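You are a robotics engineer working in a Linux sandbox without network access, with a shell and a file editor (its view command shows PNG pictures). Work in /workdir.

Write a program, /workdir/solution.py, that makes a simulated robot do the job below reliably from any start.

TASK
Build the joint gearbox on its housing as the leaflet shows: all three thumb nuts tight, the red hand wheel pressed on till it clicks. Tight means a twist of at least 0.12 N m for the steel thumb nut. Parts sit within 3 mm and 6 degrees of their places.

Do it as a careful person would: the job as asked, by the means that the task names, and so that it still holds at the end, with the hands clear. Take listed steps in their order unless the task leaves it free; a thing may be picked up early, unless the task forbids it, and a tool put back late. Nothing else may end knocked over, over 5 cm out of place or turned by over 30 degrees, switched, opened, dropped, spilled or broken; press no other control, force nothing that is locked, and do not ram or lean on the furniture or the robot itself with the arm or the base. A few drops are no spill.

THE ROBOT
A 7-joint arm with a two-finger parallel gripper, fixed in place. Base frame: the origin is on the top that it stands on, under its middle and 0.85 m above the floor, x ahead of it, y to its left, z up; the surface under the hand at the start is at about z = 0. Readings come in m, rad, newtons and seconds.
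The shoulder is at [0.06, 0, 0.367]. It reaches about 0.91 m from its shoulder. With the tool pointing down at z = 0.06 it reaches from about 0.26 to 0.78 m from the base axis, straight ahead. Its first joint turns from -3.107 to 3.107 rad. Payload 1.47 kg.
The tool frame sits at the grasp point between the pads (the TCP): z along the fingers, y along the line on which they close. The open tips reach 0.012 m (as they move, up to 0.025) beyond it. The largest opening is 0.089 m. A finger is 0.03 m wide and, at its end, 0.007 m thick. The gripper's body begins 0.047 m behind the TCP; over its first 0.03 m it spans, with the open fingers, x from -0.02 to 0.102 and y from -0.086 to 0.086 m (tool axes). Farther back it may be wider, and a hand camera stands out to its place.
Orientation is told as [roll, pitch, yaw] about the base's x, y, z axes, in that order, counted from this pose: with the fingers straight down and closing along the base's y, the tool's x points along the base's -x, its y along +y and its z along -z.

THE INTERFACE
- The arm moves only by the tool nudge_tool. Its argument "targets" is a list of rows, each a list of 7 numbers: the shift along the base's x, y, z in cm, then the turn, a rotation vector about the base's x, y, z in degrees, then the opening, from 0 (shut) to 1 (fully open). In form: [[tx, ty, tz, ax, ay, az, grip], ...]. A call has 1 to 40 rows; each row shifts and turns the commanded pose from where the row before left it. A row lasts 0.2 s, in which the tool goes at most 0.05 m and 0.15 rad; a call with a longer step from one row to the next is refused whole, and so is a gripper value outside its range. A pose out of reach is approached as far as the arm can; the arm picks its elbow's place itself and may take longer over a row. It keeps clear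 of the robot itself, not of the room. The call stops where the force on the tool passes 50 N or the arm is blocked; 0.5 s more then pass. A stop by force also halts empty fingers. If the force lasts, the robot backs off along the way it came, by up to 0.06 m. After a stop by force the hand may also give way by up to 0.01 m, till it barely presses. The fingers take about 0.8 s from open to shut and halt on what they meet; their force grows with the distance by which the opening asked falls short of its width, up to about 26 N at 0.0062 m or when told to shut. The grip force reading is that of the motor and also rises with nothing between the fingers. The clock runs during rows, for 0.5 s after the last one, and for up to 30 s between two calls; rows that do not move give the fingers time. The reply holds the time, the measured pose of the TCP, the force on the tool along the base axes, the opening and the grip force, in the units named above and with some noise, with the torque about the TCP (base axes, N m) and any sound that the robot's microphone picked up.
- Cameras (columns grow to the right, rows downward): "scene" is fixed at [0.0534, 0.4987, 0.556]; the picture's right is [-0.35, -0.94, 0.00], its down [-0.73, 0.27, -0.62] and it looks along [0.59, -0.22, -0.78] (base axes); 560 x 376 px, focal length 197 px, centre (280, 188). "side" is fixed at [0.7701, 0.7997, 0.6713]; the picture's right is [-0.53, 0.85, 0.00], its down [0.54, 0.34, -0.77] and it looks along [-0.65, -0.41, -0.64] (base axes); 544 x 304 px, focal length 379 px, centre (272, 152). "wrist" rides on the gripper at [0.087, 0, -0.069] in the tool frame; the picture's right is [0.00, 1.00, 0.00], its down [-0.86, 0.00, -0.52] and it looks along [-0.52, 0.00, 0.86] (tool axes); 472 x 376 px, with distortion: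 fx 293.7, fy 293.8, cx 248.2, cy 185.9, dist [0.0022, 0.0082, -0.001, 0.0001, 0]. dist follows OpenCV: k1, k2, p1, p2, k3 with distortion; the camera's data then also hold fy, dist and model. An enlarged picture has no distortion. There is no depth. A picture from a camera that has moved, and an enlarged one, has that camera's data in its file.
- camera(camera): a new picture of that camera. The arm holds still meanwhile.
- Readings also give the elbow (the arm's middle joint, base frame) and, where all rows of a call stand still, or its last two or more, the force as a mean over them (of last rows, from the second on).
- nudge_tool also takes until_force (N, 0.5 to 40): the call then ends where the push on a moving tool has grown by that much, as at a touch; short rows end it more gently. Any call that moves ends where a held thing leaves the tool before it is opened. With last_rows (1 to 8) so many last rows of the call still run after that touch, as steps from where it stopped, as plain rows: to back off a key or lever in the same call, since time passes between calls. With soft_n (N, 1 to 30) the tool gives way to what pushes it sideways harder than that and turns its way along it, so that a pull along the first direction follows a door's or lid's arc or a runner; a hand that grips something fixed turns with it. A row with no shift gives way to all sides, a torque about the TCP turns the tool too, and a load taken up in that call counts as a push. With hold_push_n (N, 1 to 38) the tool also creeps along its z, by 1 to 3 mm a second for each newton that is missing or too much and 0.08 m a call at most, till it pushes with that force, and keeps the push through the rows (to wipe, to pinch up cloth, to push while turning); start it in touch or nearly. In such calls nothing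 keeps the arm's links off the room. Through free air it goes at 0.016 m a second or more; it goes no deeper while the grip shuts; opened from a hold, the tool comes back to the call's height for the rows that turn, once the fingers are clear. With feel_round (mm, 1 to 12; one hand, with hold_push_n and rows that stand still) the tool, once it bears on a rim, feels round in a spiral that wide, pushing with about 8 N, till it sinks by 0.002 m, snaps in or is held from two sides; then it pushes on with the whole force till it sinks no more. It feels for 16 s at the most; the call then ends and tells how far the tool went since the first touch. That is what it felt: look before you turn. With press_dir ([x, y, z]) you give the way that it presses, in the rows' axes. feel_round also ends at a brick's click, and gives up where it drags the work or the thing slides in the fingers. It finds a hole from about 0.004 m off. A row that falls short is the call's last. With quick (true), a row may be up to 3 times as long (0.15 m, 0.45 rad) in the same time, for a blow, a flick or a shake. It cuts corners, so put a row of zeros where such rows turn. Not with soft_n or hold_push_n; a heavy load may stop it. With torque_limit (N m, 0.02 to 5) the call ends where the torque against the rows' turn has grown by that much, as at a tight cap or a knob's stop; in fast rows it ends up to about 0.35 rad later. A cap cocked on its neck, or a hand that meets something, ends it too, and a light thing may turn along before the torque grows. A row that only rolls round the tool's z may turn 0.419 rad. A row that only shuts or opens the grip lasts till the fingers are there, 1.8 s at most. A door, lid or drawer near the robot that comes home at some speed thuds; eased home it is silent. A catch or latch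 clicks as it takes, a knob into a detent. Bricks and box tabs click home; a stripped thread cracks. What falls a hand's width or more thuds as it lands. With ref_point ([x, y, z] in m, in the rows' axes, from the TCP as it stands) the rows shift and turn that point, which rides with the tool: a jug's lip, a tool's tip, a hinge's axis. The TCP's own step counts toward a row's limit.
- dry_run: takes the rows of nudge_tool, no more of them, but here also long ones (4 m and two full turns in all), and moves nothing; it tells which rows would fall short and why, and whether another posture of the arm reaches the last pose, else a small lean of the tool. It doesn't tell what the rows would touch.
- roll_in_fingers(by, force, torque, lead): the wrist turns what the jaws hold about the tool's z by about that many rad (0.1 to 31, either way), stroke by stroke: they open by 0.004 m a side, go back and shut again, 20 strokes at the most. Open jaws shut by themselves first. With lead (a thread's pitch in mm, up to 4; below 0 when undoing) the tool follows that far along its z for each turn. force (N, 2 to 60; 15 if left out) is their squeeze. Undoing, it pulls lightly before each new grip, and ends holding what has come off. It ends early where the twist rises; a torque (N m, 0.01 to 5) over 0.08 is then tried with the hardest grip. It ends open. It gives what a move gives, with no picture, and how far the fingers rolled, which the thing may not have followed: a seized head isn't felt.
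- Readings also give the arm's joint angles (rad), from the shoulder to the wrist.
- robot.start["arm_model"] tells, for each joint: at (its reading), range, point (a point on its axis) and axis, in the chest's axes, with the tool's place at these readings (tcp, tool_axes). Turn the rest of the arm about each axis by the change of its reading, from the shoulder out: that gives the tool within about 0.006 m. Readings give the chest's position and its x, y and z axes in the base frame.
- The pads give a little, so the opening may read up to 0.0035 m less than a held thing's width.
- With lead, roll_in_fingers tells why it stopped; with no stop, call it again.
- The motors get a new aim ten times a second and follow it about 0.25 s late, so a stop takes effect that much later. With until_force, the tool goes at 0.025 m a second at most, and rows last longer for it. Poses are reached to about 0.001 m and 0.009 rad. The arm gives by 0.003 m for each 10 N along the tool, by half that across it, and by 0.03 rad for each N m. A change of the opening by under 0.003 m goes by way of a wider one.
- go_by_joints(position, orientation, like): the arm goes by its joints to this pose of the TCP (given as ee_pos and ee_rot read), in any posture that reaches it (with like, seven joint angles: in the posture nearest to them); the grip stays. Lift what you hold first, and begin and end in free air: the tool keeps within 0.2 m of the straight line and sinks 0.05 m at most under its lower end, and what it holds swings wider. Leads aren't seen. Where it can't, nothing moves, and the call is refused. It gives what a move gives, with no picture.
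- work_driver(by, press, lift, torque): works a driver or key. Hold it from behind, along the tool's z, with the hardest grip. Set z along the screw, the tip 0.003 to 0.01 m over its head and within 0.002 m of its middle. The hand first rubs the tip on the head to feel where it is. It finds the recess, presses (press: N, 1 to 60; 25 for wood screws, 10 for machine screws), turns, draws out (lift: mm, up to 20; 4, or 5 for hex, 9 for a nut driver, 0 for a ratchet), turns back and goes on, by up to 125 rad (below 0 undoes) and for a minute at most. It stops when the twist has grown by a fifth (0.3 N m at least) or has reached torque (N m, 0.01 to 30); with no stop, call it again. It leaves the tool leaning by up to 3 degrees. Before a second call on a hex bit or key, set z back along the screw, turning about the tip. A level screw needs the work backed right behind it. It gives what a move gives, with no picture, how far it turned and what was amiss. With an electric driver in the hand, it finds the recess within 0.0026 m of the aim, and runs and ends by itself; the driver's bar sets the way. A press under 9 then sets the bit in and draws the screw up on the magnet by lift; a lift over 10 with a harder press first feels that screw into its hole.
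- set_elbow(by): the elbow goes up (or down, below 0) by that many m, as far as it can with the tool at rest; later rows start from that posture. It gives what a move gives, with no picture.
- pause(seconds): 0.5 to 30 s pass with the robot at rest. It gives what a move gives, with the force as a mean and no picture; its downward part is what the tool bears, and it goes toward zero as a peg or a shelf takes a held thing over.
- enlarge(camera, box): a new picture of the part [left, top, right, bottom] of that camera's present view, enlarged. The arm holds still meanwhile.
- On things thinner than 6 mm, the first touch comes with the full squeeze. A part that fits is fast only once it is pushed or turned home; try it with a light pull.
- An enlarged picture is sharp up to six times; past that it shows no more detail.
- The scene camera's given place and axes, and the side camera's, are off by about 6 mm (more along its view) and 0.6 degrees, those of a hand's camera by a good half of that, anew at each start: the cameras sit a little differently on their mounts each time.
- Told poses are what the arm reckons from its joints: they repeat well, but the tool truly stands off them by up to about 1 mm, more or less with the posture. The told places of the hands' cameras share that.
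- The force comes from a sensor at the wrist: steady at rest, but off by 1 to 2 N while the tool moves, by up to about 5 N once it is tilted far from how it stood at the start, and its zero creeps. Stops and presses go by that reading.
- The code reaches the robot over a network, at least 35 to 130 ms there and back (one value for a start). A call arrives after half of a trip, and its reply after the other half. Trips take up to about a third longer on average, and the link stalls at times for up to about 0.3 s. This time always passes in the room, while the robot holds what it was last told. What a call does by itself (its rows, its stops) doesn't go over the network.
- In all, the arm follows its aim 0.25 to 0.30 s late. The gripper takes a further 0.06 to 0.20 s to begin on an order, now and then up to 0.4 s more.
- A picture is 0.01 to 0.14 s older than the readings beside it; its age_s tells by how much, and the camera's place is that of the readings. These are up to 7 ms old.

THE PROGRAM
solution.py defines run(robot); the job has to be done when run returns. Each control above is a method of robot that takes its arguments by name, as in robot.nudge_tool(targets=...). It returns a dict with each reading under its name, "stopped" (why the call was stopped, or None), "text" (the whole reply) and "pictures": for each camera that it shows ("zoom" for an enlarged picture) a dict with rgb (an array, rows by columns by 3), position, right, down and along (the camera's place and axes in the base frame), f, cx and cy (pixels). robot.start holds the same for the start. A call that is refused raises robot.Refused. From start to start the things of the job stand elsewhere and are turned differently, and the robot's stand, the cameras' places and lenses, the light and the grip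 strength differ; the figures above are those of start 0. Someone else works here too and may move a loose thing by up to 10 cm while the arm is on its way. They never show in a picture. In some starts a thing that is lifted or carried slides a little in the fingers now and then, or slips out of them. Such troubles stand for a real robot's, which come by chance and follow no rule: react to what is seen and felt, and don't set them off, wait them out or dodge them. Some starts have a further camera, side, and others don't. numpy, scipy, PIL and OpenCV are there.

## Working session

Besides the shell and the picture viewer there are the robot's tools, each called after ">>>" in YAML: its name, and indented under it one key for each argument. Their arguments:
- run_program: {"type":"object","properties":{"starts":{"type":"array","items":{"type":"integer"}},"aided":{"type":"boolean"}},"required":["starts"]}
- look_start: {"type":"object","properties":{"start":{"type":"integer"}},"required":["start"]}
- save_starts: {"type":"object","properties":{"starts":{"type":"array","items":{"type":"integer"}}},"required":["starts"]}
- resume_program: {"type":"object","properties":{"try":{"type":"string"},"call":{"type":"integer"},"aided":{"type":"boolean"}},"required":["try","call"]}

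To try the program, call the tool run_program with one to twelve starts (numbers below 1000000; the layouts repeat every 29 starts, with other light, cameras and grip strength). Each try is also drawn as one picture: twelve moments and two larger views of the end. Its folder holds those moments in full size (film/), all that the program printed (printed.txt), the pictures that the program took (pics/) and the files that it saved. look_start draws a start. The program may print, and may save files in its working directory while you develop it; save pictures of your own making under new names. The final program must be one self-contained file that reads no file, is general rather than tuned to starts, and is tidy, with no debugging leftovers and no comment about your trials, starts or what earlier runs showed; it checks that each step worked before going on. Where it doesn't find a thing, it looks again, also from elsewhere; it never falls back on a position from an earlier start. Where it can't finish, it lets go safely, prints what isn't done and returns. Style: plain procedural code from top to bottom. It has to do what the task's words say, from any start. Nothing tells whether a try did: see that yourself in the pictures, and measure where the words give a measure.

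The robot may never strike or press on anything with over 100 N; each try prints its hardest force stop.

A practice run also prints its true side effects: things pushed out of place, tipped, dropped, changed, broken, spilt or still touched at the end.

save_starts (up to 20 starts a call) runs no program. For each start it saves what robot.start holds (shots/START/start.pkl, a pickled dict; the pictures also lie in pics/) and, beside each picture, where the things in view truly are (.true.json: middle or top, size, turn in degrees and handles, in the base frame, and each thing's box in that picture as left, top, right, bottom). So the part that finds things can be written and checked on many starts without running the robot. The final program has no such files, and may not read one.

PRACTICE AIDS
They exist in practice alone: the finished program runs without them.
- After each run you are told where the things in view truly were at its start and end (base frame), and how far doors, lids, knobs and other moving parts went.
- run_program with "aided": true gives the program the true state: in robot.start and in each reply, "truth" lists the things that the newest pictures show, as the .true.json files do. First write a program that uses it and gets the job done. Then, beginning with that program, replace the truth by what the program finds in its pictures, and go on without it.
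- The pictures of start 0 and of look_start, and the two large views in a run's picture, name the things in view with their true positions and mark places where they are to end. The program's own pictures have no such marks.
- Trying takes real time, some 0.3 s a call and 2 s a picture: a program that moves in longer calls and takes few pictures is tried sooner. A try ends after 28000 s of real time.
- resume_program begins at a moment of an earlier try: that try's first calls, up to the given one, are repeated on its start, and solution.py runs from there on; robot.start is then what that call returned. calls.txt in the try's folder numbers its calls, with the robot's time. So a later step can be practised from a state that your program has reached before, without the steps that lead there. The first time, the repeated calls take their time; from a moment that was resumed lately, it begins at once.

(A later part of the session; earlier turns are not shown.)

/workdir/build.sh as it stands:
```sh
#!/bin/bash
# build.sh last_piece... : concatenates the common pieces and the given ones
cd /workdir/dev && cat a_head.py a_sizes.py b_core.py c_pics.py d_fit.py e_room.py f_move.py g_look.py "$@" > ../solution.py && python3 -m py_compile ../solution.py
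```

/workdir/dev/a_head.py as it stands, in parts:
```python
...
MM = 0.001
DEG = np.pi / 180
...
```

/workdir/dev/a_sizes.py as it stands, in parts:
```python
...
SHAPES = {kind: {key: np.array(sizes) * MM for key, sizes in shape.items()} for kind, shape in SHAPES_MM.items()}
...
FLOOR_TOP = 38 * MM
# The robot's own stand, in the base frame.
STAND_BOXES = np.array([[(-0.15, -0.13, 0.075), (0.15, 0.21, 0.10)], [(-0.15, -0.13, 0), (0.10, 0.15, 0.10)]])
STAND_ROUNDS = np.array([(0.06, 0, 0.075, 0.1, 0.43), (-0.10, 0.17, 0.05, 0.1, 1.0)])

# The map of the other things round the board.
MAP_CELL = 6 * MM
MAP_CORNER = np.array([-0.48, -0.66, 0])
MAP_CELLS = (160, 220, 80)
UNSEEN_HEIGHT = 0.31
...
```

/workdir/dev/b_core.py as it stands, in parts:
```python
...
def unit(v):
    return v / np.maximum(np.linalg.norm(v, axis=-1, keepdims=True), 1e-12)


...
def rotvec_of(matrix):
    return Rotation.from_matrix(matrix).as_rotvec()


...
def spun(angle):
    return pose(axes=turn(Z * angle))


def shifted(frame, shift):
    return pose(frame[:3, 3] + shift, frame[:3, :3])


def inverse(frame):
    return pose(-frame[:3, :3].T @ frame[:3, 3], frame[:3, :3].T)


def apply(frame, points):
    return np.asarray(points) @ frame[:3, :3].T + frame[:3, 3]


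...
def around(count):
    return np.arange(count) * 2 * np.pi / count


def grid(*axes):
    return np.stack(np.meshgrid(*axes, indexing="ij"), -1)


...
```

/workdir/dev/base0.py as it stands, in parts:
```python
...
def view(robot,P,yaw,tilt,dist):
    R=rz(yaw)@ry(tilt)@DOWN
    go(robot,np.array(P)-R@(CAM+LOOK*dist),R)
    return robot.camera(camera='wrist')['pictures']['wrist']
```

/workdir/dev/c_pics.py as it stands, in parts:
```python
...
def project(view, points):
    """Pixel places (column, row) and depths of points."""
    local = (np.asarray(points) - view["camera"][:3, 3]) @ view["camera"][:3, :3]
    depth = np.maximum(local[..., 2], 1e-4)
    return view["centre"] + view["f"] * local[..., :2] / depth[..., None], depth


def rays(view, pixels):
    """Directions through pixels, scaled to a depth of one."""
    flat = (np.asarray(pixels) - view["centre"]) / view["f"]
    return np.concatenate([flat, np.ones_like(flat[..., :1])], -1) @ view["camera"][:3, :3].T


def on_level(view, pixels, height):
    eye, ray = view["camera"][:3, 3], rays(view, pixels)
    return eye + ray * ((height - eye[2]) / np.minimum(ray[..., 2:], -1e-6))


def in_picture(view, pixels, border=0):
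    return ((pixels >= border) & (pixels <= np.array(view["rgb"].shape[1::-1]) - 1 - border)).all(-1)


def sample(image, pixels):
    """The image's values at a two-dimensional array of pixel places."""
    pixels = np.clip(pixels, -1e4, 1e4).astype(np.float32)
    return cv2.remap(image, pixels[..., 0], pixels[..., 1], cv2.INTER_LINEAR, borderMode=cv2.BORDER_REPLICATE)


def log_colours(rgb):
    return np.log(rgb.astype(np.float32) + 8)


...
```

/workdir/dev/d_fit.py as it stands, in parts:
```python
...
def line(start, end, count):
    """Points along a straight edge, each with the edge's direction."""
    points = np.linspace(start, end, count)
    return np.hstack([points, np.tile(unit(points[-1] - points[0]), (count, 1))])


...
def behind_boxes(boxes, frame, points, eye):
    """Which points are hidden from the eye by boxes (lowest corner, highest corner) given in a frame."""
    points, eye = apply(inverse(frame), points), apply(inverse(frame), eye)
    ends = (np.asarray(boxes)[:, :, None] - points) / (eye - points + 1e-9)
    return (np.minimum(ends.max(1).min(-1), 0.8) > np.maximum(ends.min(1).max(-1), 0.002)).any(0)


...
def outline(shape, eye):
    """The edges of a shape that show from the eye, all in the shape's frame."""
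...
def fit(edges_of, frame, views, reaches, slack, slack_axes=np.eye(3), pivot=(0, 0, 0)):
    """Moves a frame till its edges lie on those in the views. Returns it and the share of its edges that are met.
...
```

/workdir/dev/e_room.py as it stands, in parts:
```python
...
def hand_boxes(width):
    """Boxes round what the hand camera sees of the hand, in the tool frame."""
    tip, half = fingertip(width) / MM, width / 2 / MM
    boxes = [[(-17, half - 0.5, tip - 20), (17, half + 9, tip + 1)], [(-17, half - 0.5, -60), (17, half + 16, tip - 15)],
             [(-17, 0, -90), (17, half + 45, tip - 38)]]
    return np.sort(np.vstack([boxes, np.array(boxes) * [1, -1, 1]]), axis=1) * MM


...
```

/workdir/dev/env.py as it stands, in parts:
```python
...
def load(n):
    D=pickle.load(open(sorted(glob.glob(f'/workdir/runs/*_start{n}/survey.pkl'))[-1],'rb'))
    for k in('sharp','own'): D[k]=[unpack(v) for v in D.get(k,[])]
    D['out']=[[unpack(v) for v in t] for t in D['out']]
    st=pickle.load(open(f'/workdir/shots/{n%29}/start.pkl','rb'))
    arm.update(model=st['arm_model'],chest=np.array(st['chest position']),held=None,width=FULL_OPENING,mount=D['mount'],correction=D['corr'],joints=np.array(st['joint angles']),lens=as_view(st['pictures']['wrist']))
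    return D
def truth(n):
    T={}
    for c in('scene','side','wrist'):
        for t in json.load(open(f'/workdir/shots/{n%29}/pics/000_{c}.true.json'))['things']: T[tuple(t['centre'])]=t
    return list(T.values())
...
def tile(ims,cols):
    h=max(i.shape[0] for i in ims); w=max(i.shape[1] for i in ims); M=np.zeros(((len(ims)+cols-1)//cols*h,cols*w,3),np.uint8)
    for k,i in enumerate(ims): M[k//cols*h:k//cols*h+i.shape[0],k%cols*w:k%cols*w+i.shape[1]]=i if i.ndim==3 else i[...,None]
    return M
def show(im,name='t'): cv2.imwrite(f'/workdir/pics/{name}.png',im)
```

View /workdir/pics/t.png

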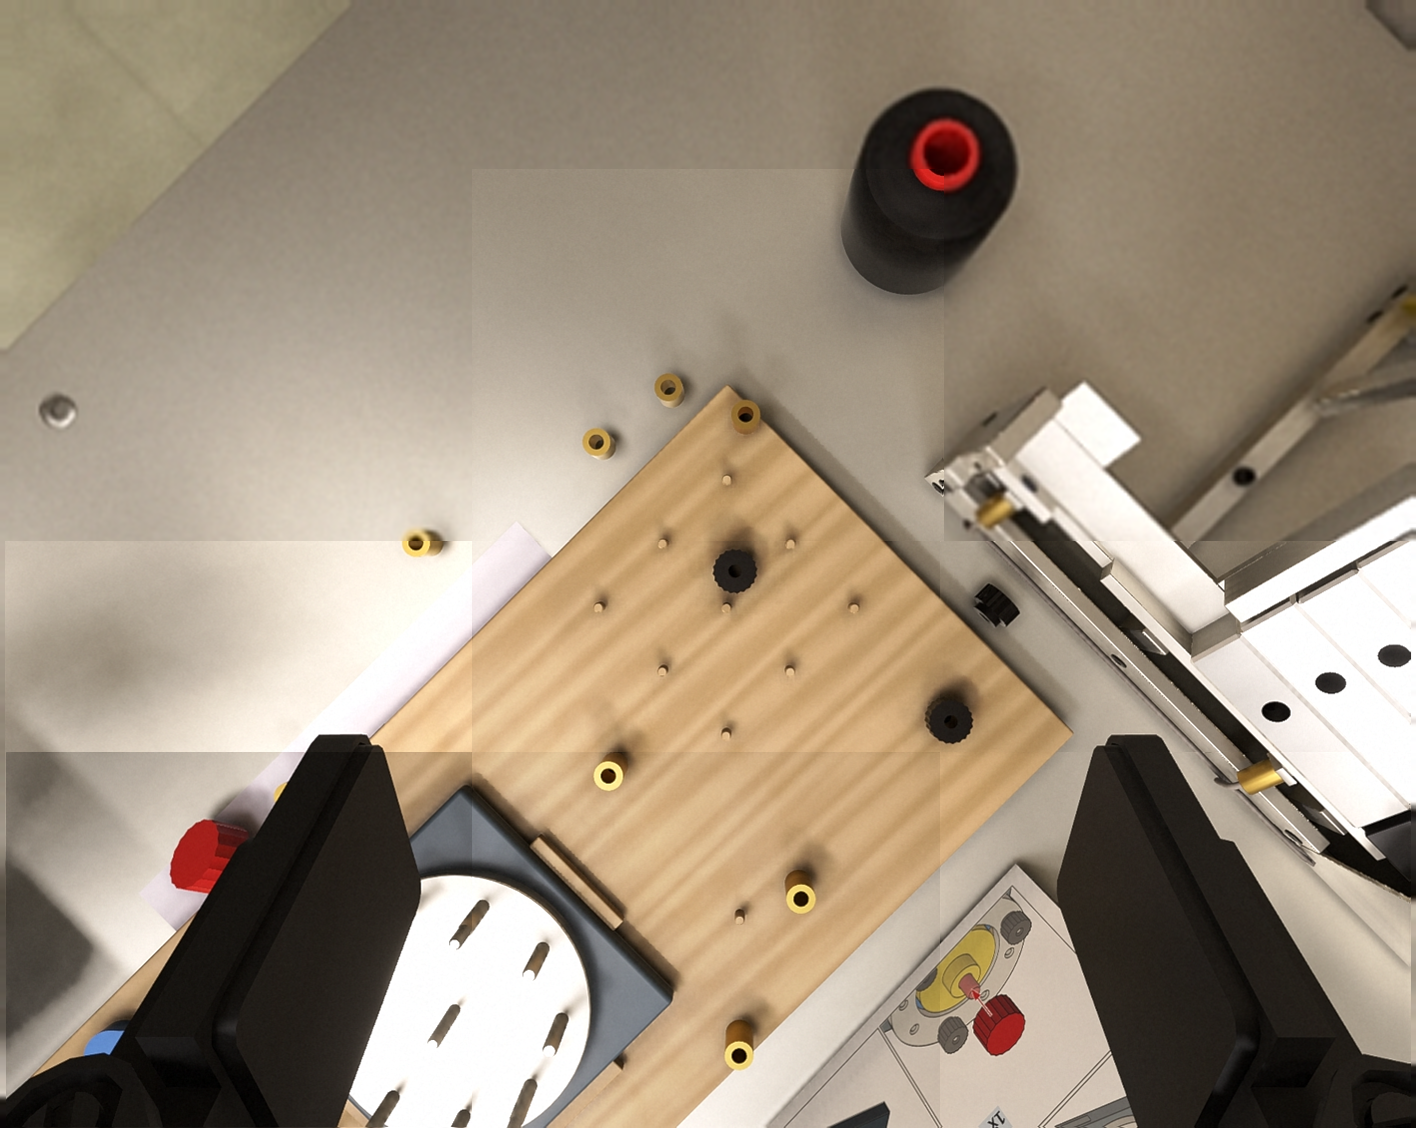

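View /workdir/pics/u.png

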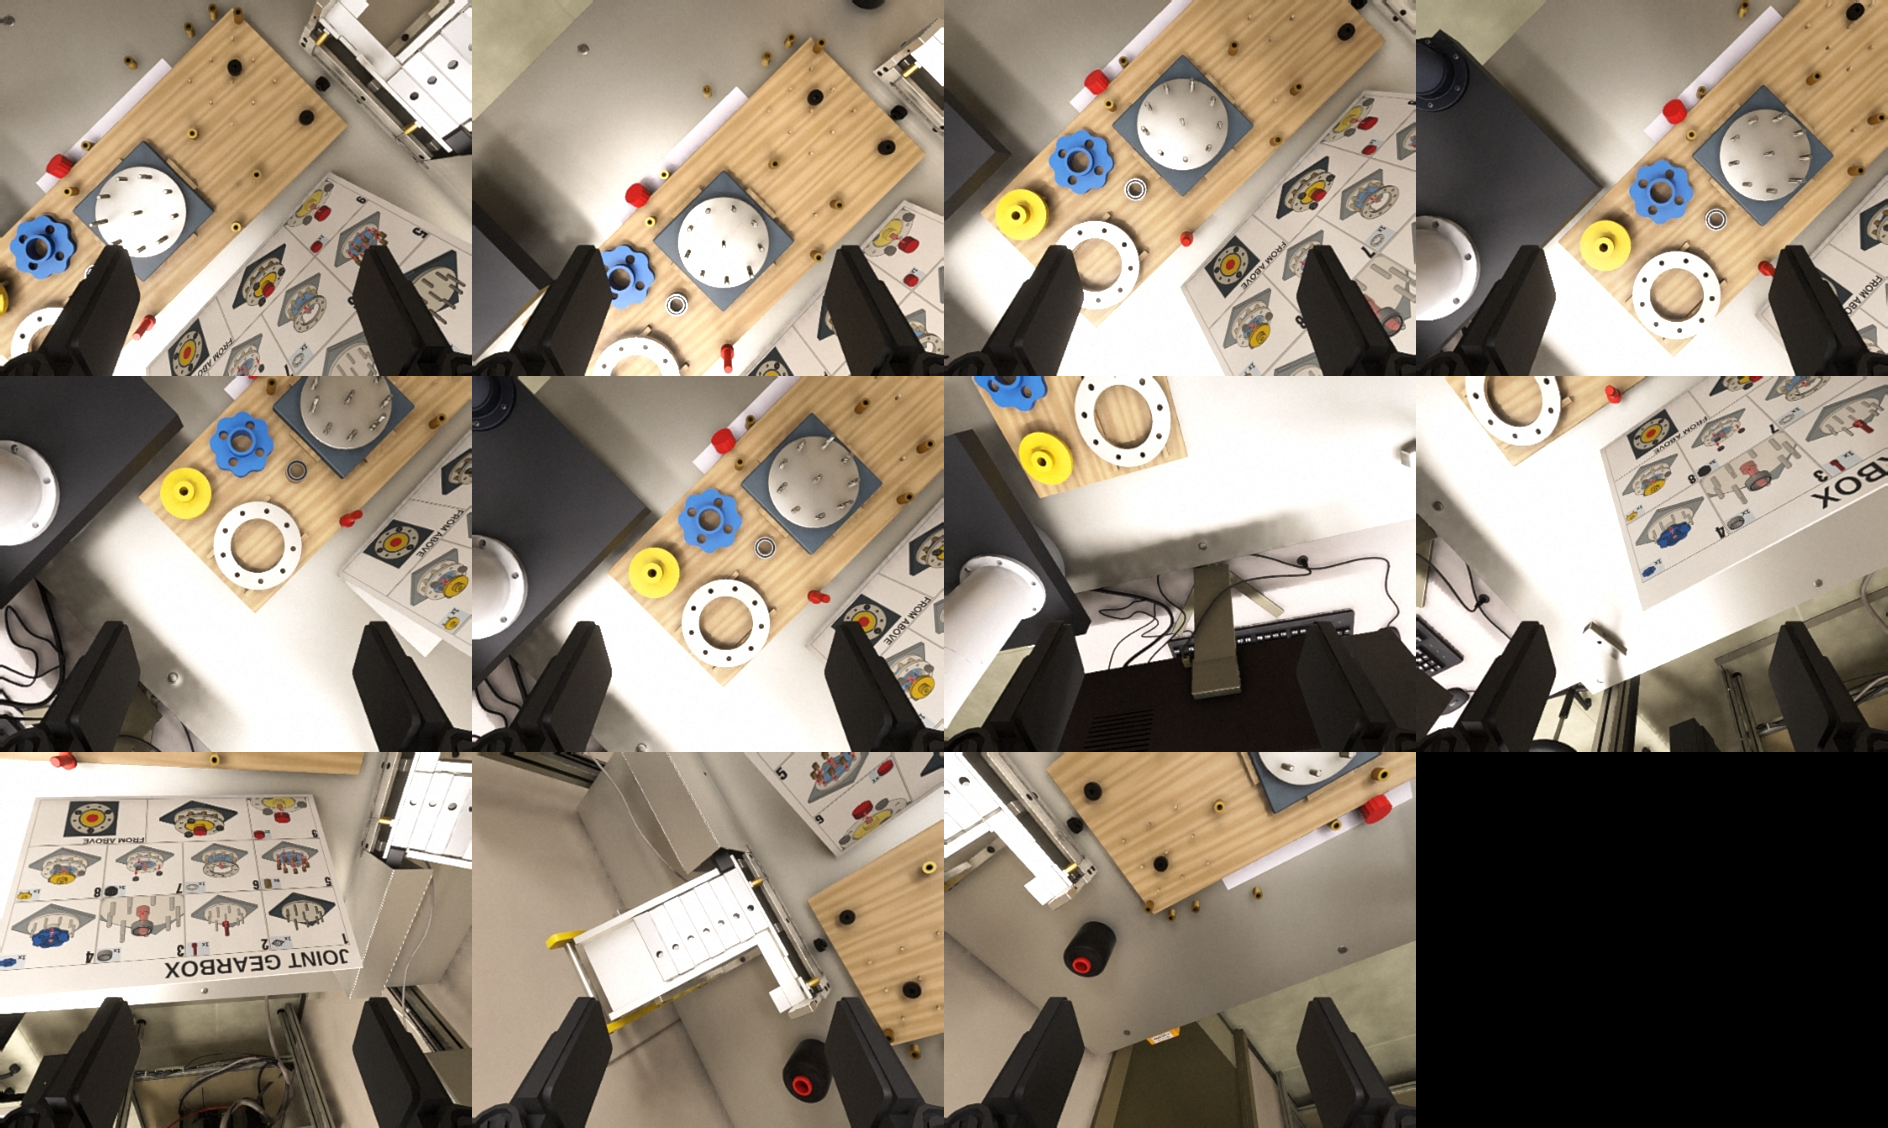

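View /workdir/pics/v.png

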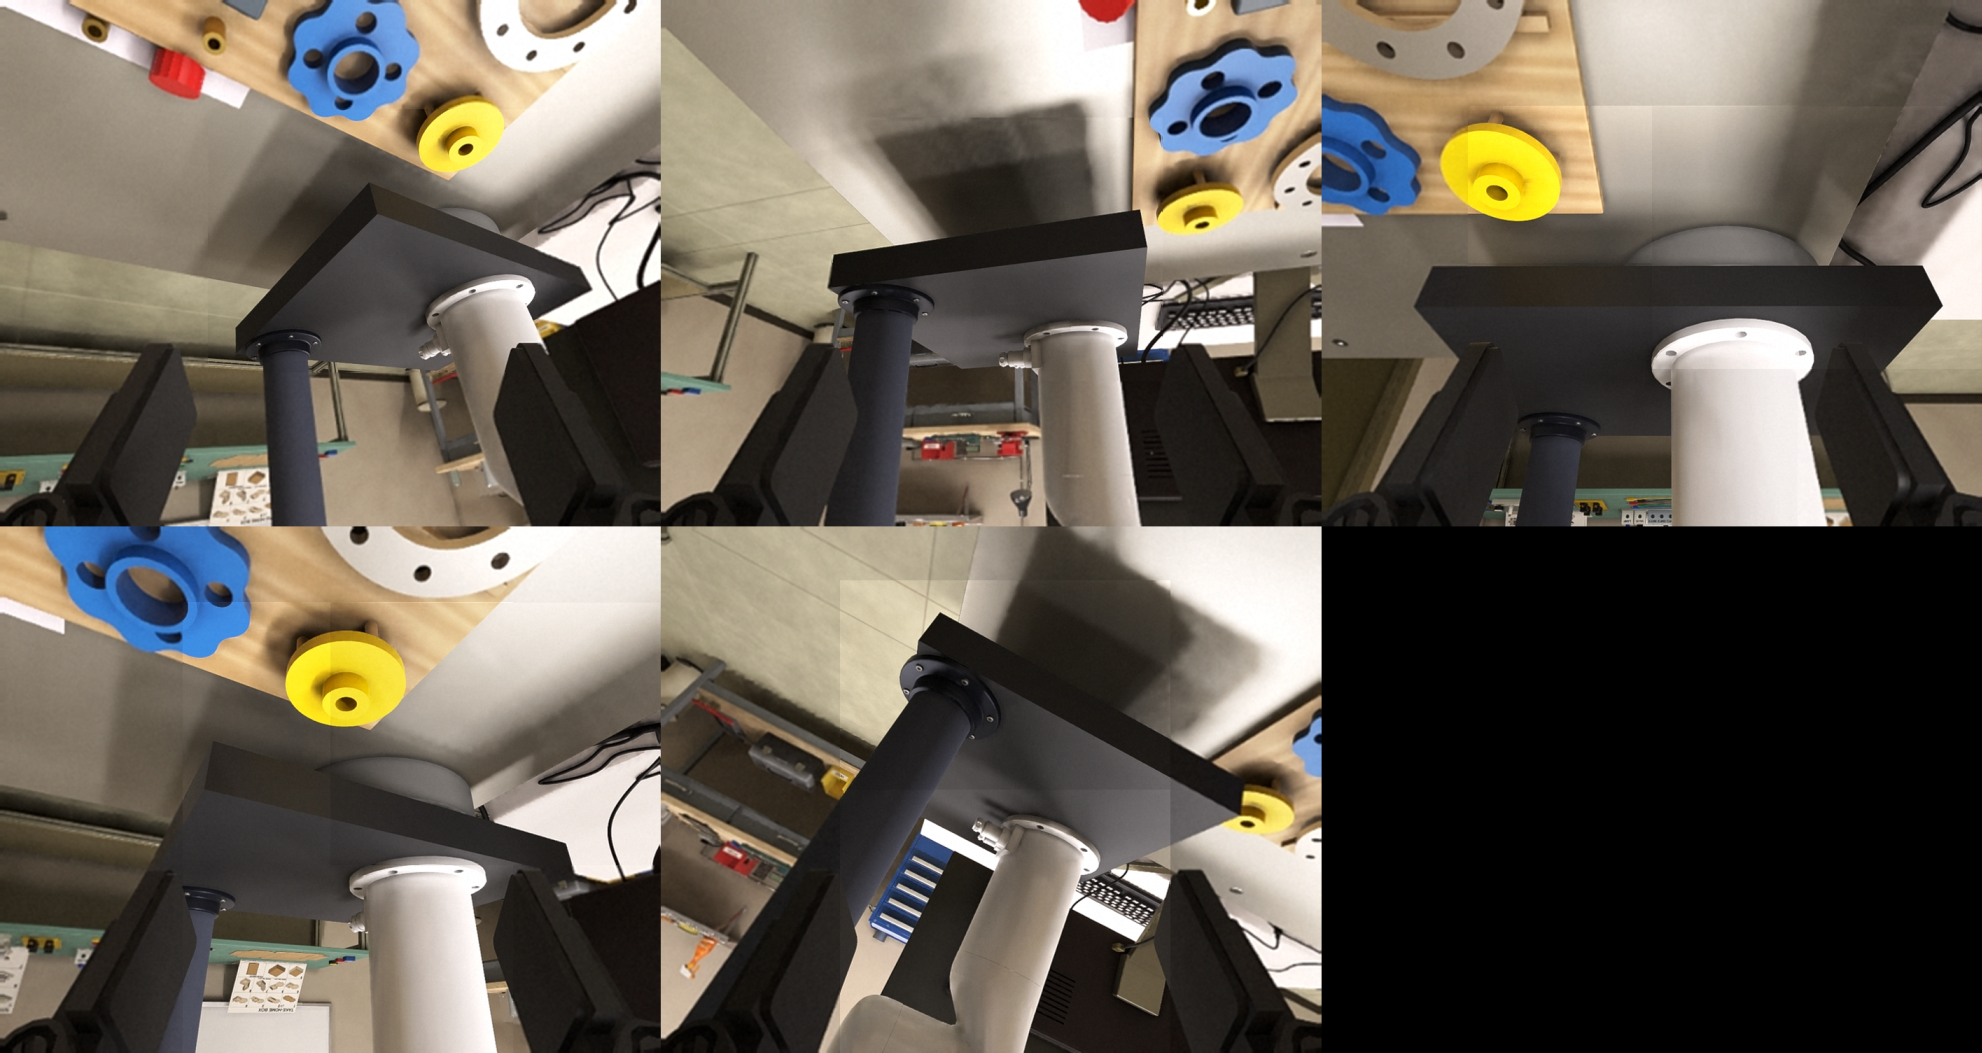

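```bash
cd /workdir && cat > /tmp/t4.py <<'E'
exec(open('/workdir/dev/env.py').read())
D=load(0); V=D['own']
def tri(obs):
    A=0;b=0
    for k,(u,v) in obs:
        p=np.array([u/.7-944*(k%3),v/.7-752*(k//3)]); d=unit(rays(V[k],p)); M=np.eye(3)-np.outer(d,d); A=A+M; b=b+M@V[k]['camera'][:3,3]
    return np.linalg.solve(A,b)
print(tri([(0,(377,214)),(1,(1147,246)),(2,(1415,304)),(4,(1242,820))]),tri([(0,(370,183)),(1,(1140,210)),(2,(1433,266)),(4,(1244,780))]))
print(tri([(0,(236,328)),(1,(835,255)),(4,(940,613))]),tri([(0,(580,268)),(2,(1922,266))]),tri([(0,(286,343)),(1,(886,297)),(4,(950,695))]))
for u,v in((1630,262),(1730,227),(1815,260)): print(on_level(V[2],np.array([u/.7-944*2,v/.7]),0))
# board + housing fit
def edges_of_kind(kind):
    def f(frame,view):
        E=outline(SHAPES[kind],apply(inverse(frame),view['camera'][:3,3]))
        return E[~behind_boxes(hand_boxes(view['width']),view['tool'],apply(frame,E[:,:3]),view['camera'][:3,3])]
    return f
for n in (0,16,12):
    D=load(n); B=D['board']; t=time.time()
    R=[fit(edges_of_kind('housing'),shifted(B,Z*FLOOR_TOP)@spun(a),D['sharp'][2:6],np.array([12,6,3,2,1,1])*MM,[.02,.02,.003,.002,.002,.2]) for a in around(4)]
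    H,s=max(R,key=lambda r:r[1]); print([round(r[1],2) for r in R],H[:3,3]*1e3,rotvec_of(H[:3,:3])/DEG,time.time()-t)
    ims=[]
    for z,sp in((0.018,.33),):
        P=apply(H,grid(np.arange(-0.14,0.14,0.0005),np.arange(-sp,sp,0.0005),[z-.038])[:,:,0])
        im=np.median([sample(v['rgb'],project(v,P)[0]) for v in D['sharp'][3:8]],0).astype(np.uint8)[...,::-1].copy()
        for y in (-.31,-.075,.075,.31): cv2.line(im,(int((y+sp)/0.0005),0),(int((y+sp)/0.0005),160),(0,0,255))
        for x in (-.125,-.075,.075,.125): cv2.line(im,(0,int((x+0.14)/0.0005)),(540,int((x+0.14)/0.0005)),(0,0,255))
    if n==0: show(im)
E
python3 /tmp/t4.py
```

```text
[0.139 0.215 0.103] [0.138 0.214 0.069]
[-0.134  0.215  0.07 ] [ 0.137 -0.13   0.07 ] [-0.105  0.165  0.097]
[ 0.058  0.086 -0.   ]
[ 0.106 -0.005  0.   ]
[ 0.06  -0.091  0.   ]
[0.77, 0.67, 0.37, 0.39] [265.583 409.186  37.379] [-0.061 -0.077 -0.095] 0.9063394069671631
[0.79, 0.27, 0.15, 0.24] [406.697  30.965  37.819] [ -0.144  -0.136 -44.989] 0.8128201961517334
[0.73, 0.62, 0.24, 0.63] [214.322 409.233  38.173] [-0.293  0.016  0.027] 0.8352451324462891
```

View /workdir/pics/t.png

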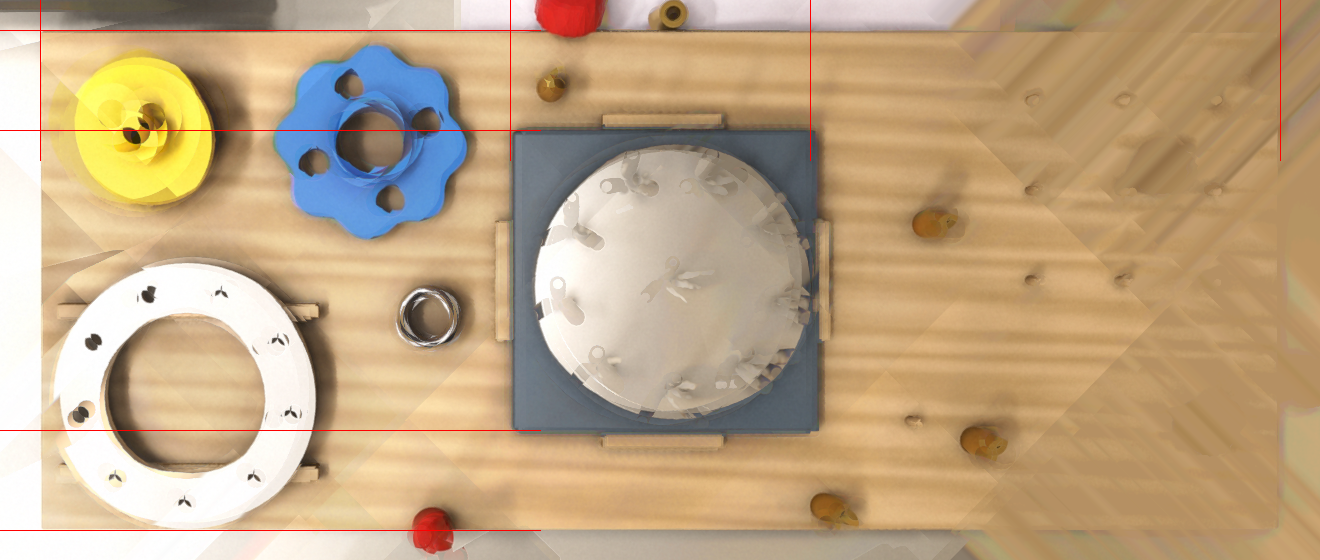

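```bash
cd /workdir && python3 - <<'E'
import re
s=open('dev/a_sizes.py').read()
s=s.replace("STAND_BOXES = np.array([[(-0.15, -0.13, 0.075), (0.15, 0.21, 0.10)], [(-0.15, -0.13, 0), (0.10, 0.15, 0.10)]])","STAND_BOXES = np.array([[(-0.137, -0.131, 0.068), (0.139, 0.216, 0.102)]])")
s=s.replace("STAND_ROUNDS = np.array([(0.06, 0, 0.075, 0.1, 0.43), (-0.10, 0.17, 0.05, 0.1, 1.0)])","STAND_ROUNDS = np.array([(0, 0, 0.107, 0, 0.1), (0.06, 0, 0.066, 0.1, 0.3), (0.06, 0, 0.085, 0.27, 0.43),\n                         (-0.1, 0.168, 0.05, 0.1, 1.0)])")
s=s.replace("MAP_CELL = 6 * MM","MAP_CELL = 4 * MM").replace("(160, 220, 80)","(240, 330, 120)")
open('dev/a_sizes.py','w').write(s)
E
cat > dev/h_map.py <<'E'


# ---------------------------------------------------------------- mapping the other things

def shows(view, points, border=3):
    """Which points lie in a hand camera's view, hidden by neither the fingers nor the robot's stand."""
    eye = view["camera"][:3, 3]
    return (in_picture(view, project(view, points)[0], border) & ~behind_boxes(STAND_BOXES, np.eye(4), points, eye)
            & ~behind_boxes(hand_boxes(view["width"]), view["tool"], points, eye))


def solid_points(view, others):
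    """Where the edges in a view lie in space, by finding the patch round each of them again in the other views."""
    def tones(of):
        return cv2.GaussianBlur(np.sqrt(of["rgb"].astype(np.float32).mean(2)), (0, 0), 0.6)

    def patches(image, pixels):
        values = sample(image, pixels.reshape(len(pixels), -1, 2)).reshape(pixels.shape[:-1])
        return unit(values - values.mean(-1, keepdims=True))

    pixels = np.argwhere(cv2.Canny((16 * tones(view)).astype(np.uint8), 25, 50, L2gradient=True))[::2, ::-1]
    pixels = pixels[shows(view, view["camera"][:3, 3] + 0.25 * rays(view, pixels), 5)]
    offsets = grid(np.arange(-2, 3), np.arange(-2, 3)).reshape(-1, 2) * 1.7
    wanted = patches(tones(view), pixels[:, None] + offsets)
    depths = 1 / np.arange(1.2, 7, 0.022)
    points = view["camera"][:3, 3] + rays(view, pixels)[:, None] * depths[:, None]
    likeness = np.ones(points.shape[:2])
    for other in others:
        image, places = tones(other), project(other, points)[0].astype(np.float32)
        turned = (offsets @ (view["camera"][:3, :2].T @ other["camera"][:3, :2])).astype(np.float32)
        for rows in np.array_split(np.arange(len(pixels)), 1 + len(pixels) // 200):
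            found = np.einsum("pdk,pk->pd", patches(image, places[rows, :, None] + turned), wanted[rows])
            likeness[rows] = np.minimum(likeness[rows], found * in_picture(other, places[rows], 4))
    best = likeness.argmax(1)
    rival = np.where(np.abs(np.arange(len(depths)) - best[:, None]) > 3, likeness, 0).max(1)
    sure = (likeness.max(1) > 0.85) & (1 - likeness.max(1) < 0.5 * (1 - rival))
    return points[sure, best[sure]]


def solid_cloud(triples):
    """The points on which different views agree."""
    clouds = [solid_points(view, [other for other in views if other is not view])
              for views in triples if len(views) == 3 for view in views]
    points = np.vstack(clouds)
    votes = sum(cKDTree(cloud).query(points, distance_upper_bound=4 * MM)[0] < 1 for cloud in clouds if len(cloud))
    points = points[votes >= 3]
    return points[cKDTree(points).query_ball_point(points, 15 * MM, return_length=True) >= 15]
E
sed -i 's/g_look.py "/g_look.py h_map.py "/' build.sh && ./build.sh x_survey.py
cat > /tmp/t5.py <<'E'
exec(open('/workdir/dev/env.py').read())
ims=[]
for n in map(int,sys.argv[1:]):
    D=load(n); B=D['board']; t=time.time(); P=[v['plain'] for v in D['sharp']]
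    C=solid_cloud([P[k:k+3] for k in (0,2,4,5)]+D['out']); print(len(C),time.time()-t)
    np.save(f'/tmp/cloud{n}.npy',C)
    L=apply(inverse(B),C); L=L[np.argsort(L[:,2])]; L=L[L[:,2]>-0.01]
    im=np.zeros((480,660,3),np.uint8); col=cv2.applyColorMap(np.clip(np.sqrt(np.maximum(L[:,2],0)/0.4)*255,0,255).astype(np.uint8)[:,None],cv2.COLORMAP_TURBO)[:,0]
    ij=((L[:,:2]-MAP_CORNER[:2])/0.002).astype(int); ok=(ij>=0).all(1)&(ij<[480,660]).all(1); im[ij[ok,0],ij[ok,1]]=col[ok]
    side=np.zeros((220,660,3),np.uint8); k=219-np.clip(L[:,2]/0.002,0,219).astype(int); m=ok&(np.abs(L[:,0])<0.15); side[k[m],ij[m,1]]=col[m]
    ims.append(np.vstack([im,side]))
show(tile(ims,3))
E
python3 /tmp/t5.py 0 4 16
```

```text
54542 42.8309051990509
50307 43.16027760505676
50428 43.435611724853516
```

View /workdir/pics/t.png

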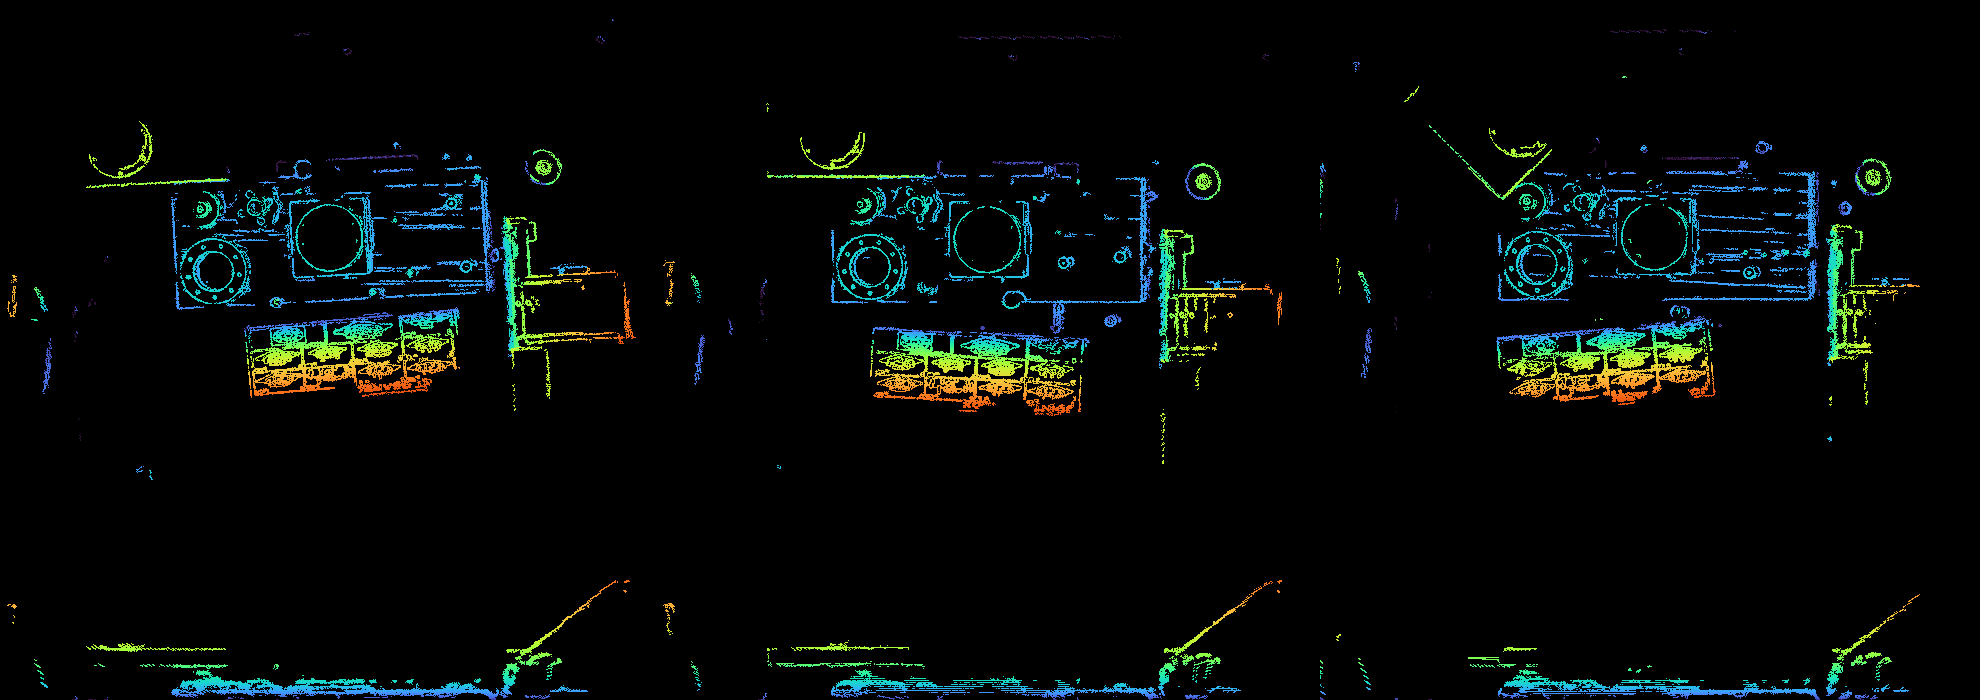

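```bash
cd /workdir
cat > /tmp/t6.py <<'E'
exec(open('/workdir/dev/env.py').read())
rows=[]
for n in (0,1,3,4,7,8,10,12,16,21,22,23):
    D=load(n); T=truth(n); r=[]
    pick=[t for t in T if 'bearing' in t['name']]*3+sorted([t for t in T if 'roller' in t['name']],key=lambda t:-t['tilt'])[:4]*2+sorted([t for t in T if 'nut' in t['name']],key=lambda t:-t['tilt'])[:1]*2
    for k,t in enumerate(pick):
        c=np.array(t['centre']); V=[v for v in D['sharp'] if shows(v,c[None],30)[0]]; v=V[(k*5//2)%len(V)]
        p=project(v,c)[0]; im=cv2.getRectSubPix(v['rgb'],(70,70),tuple(map(float,p))); L=log_colours(im)
        r+=[im[...,::-1],cv2.applyColorMap(np.clip((L[...,1]-L[...,2])*200,0,255).astype(np.uint8),cv2.COLORMAP_TURBO)]
    rows+=r
show(tile(rows,26))
E
python3 /tmp/t6.py
```

```text
(no output)
```

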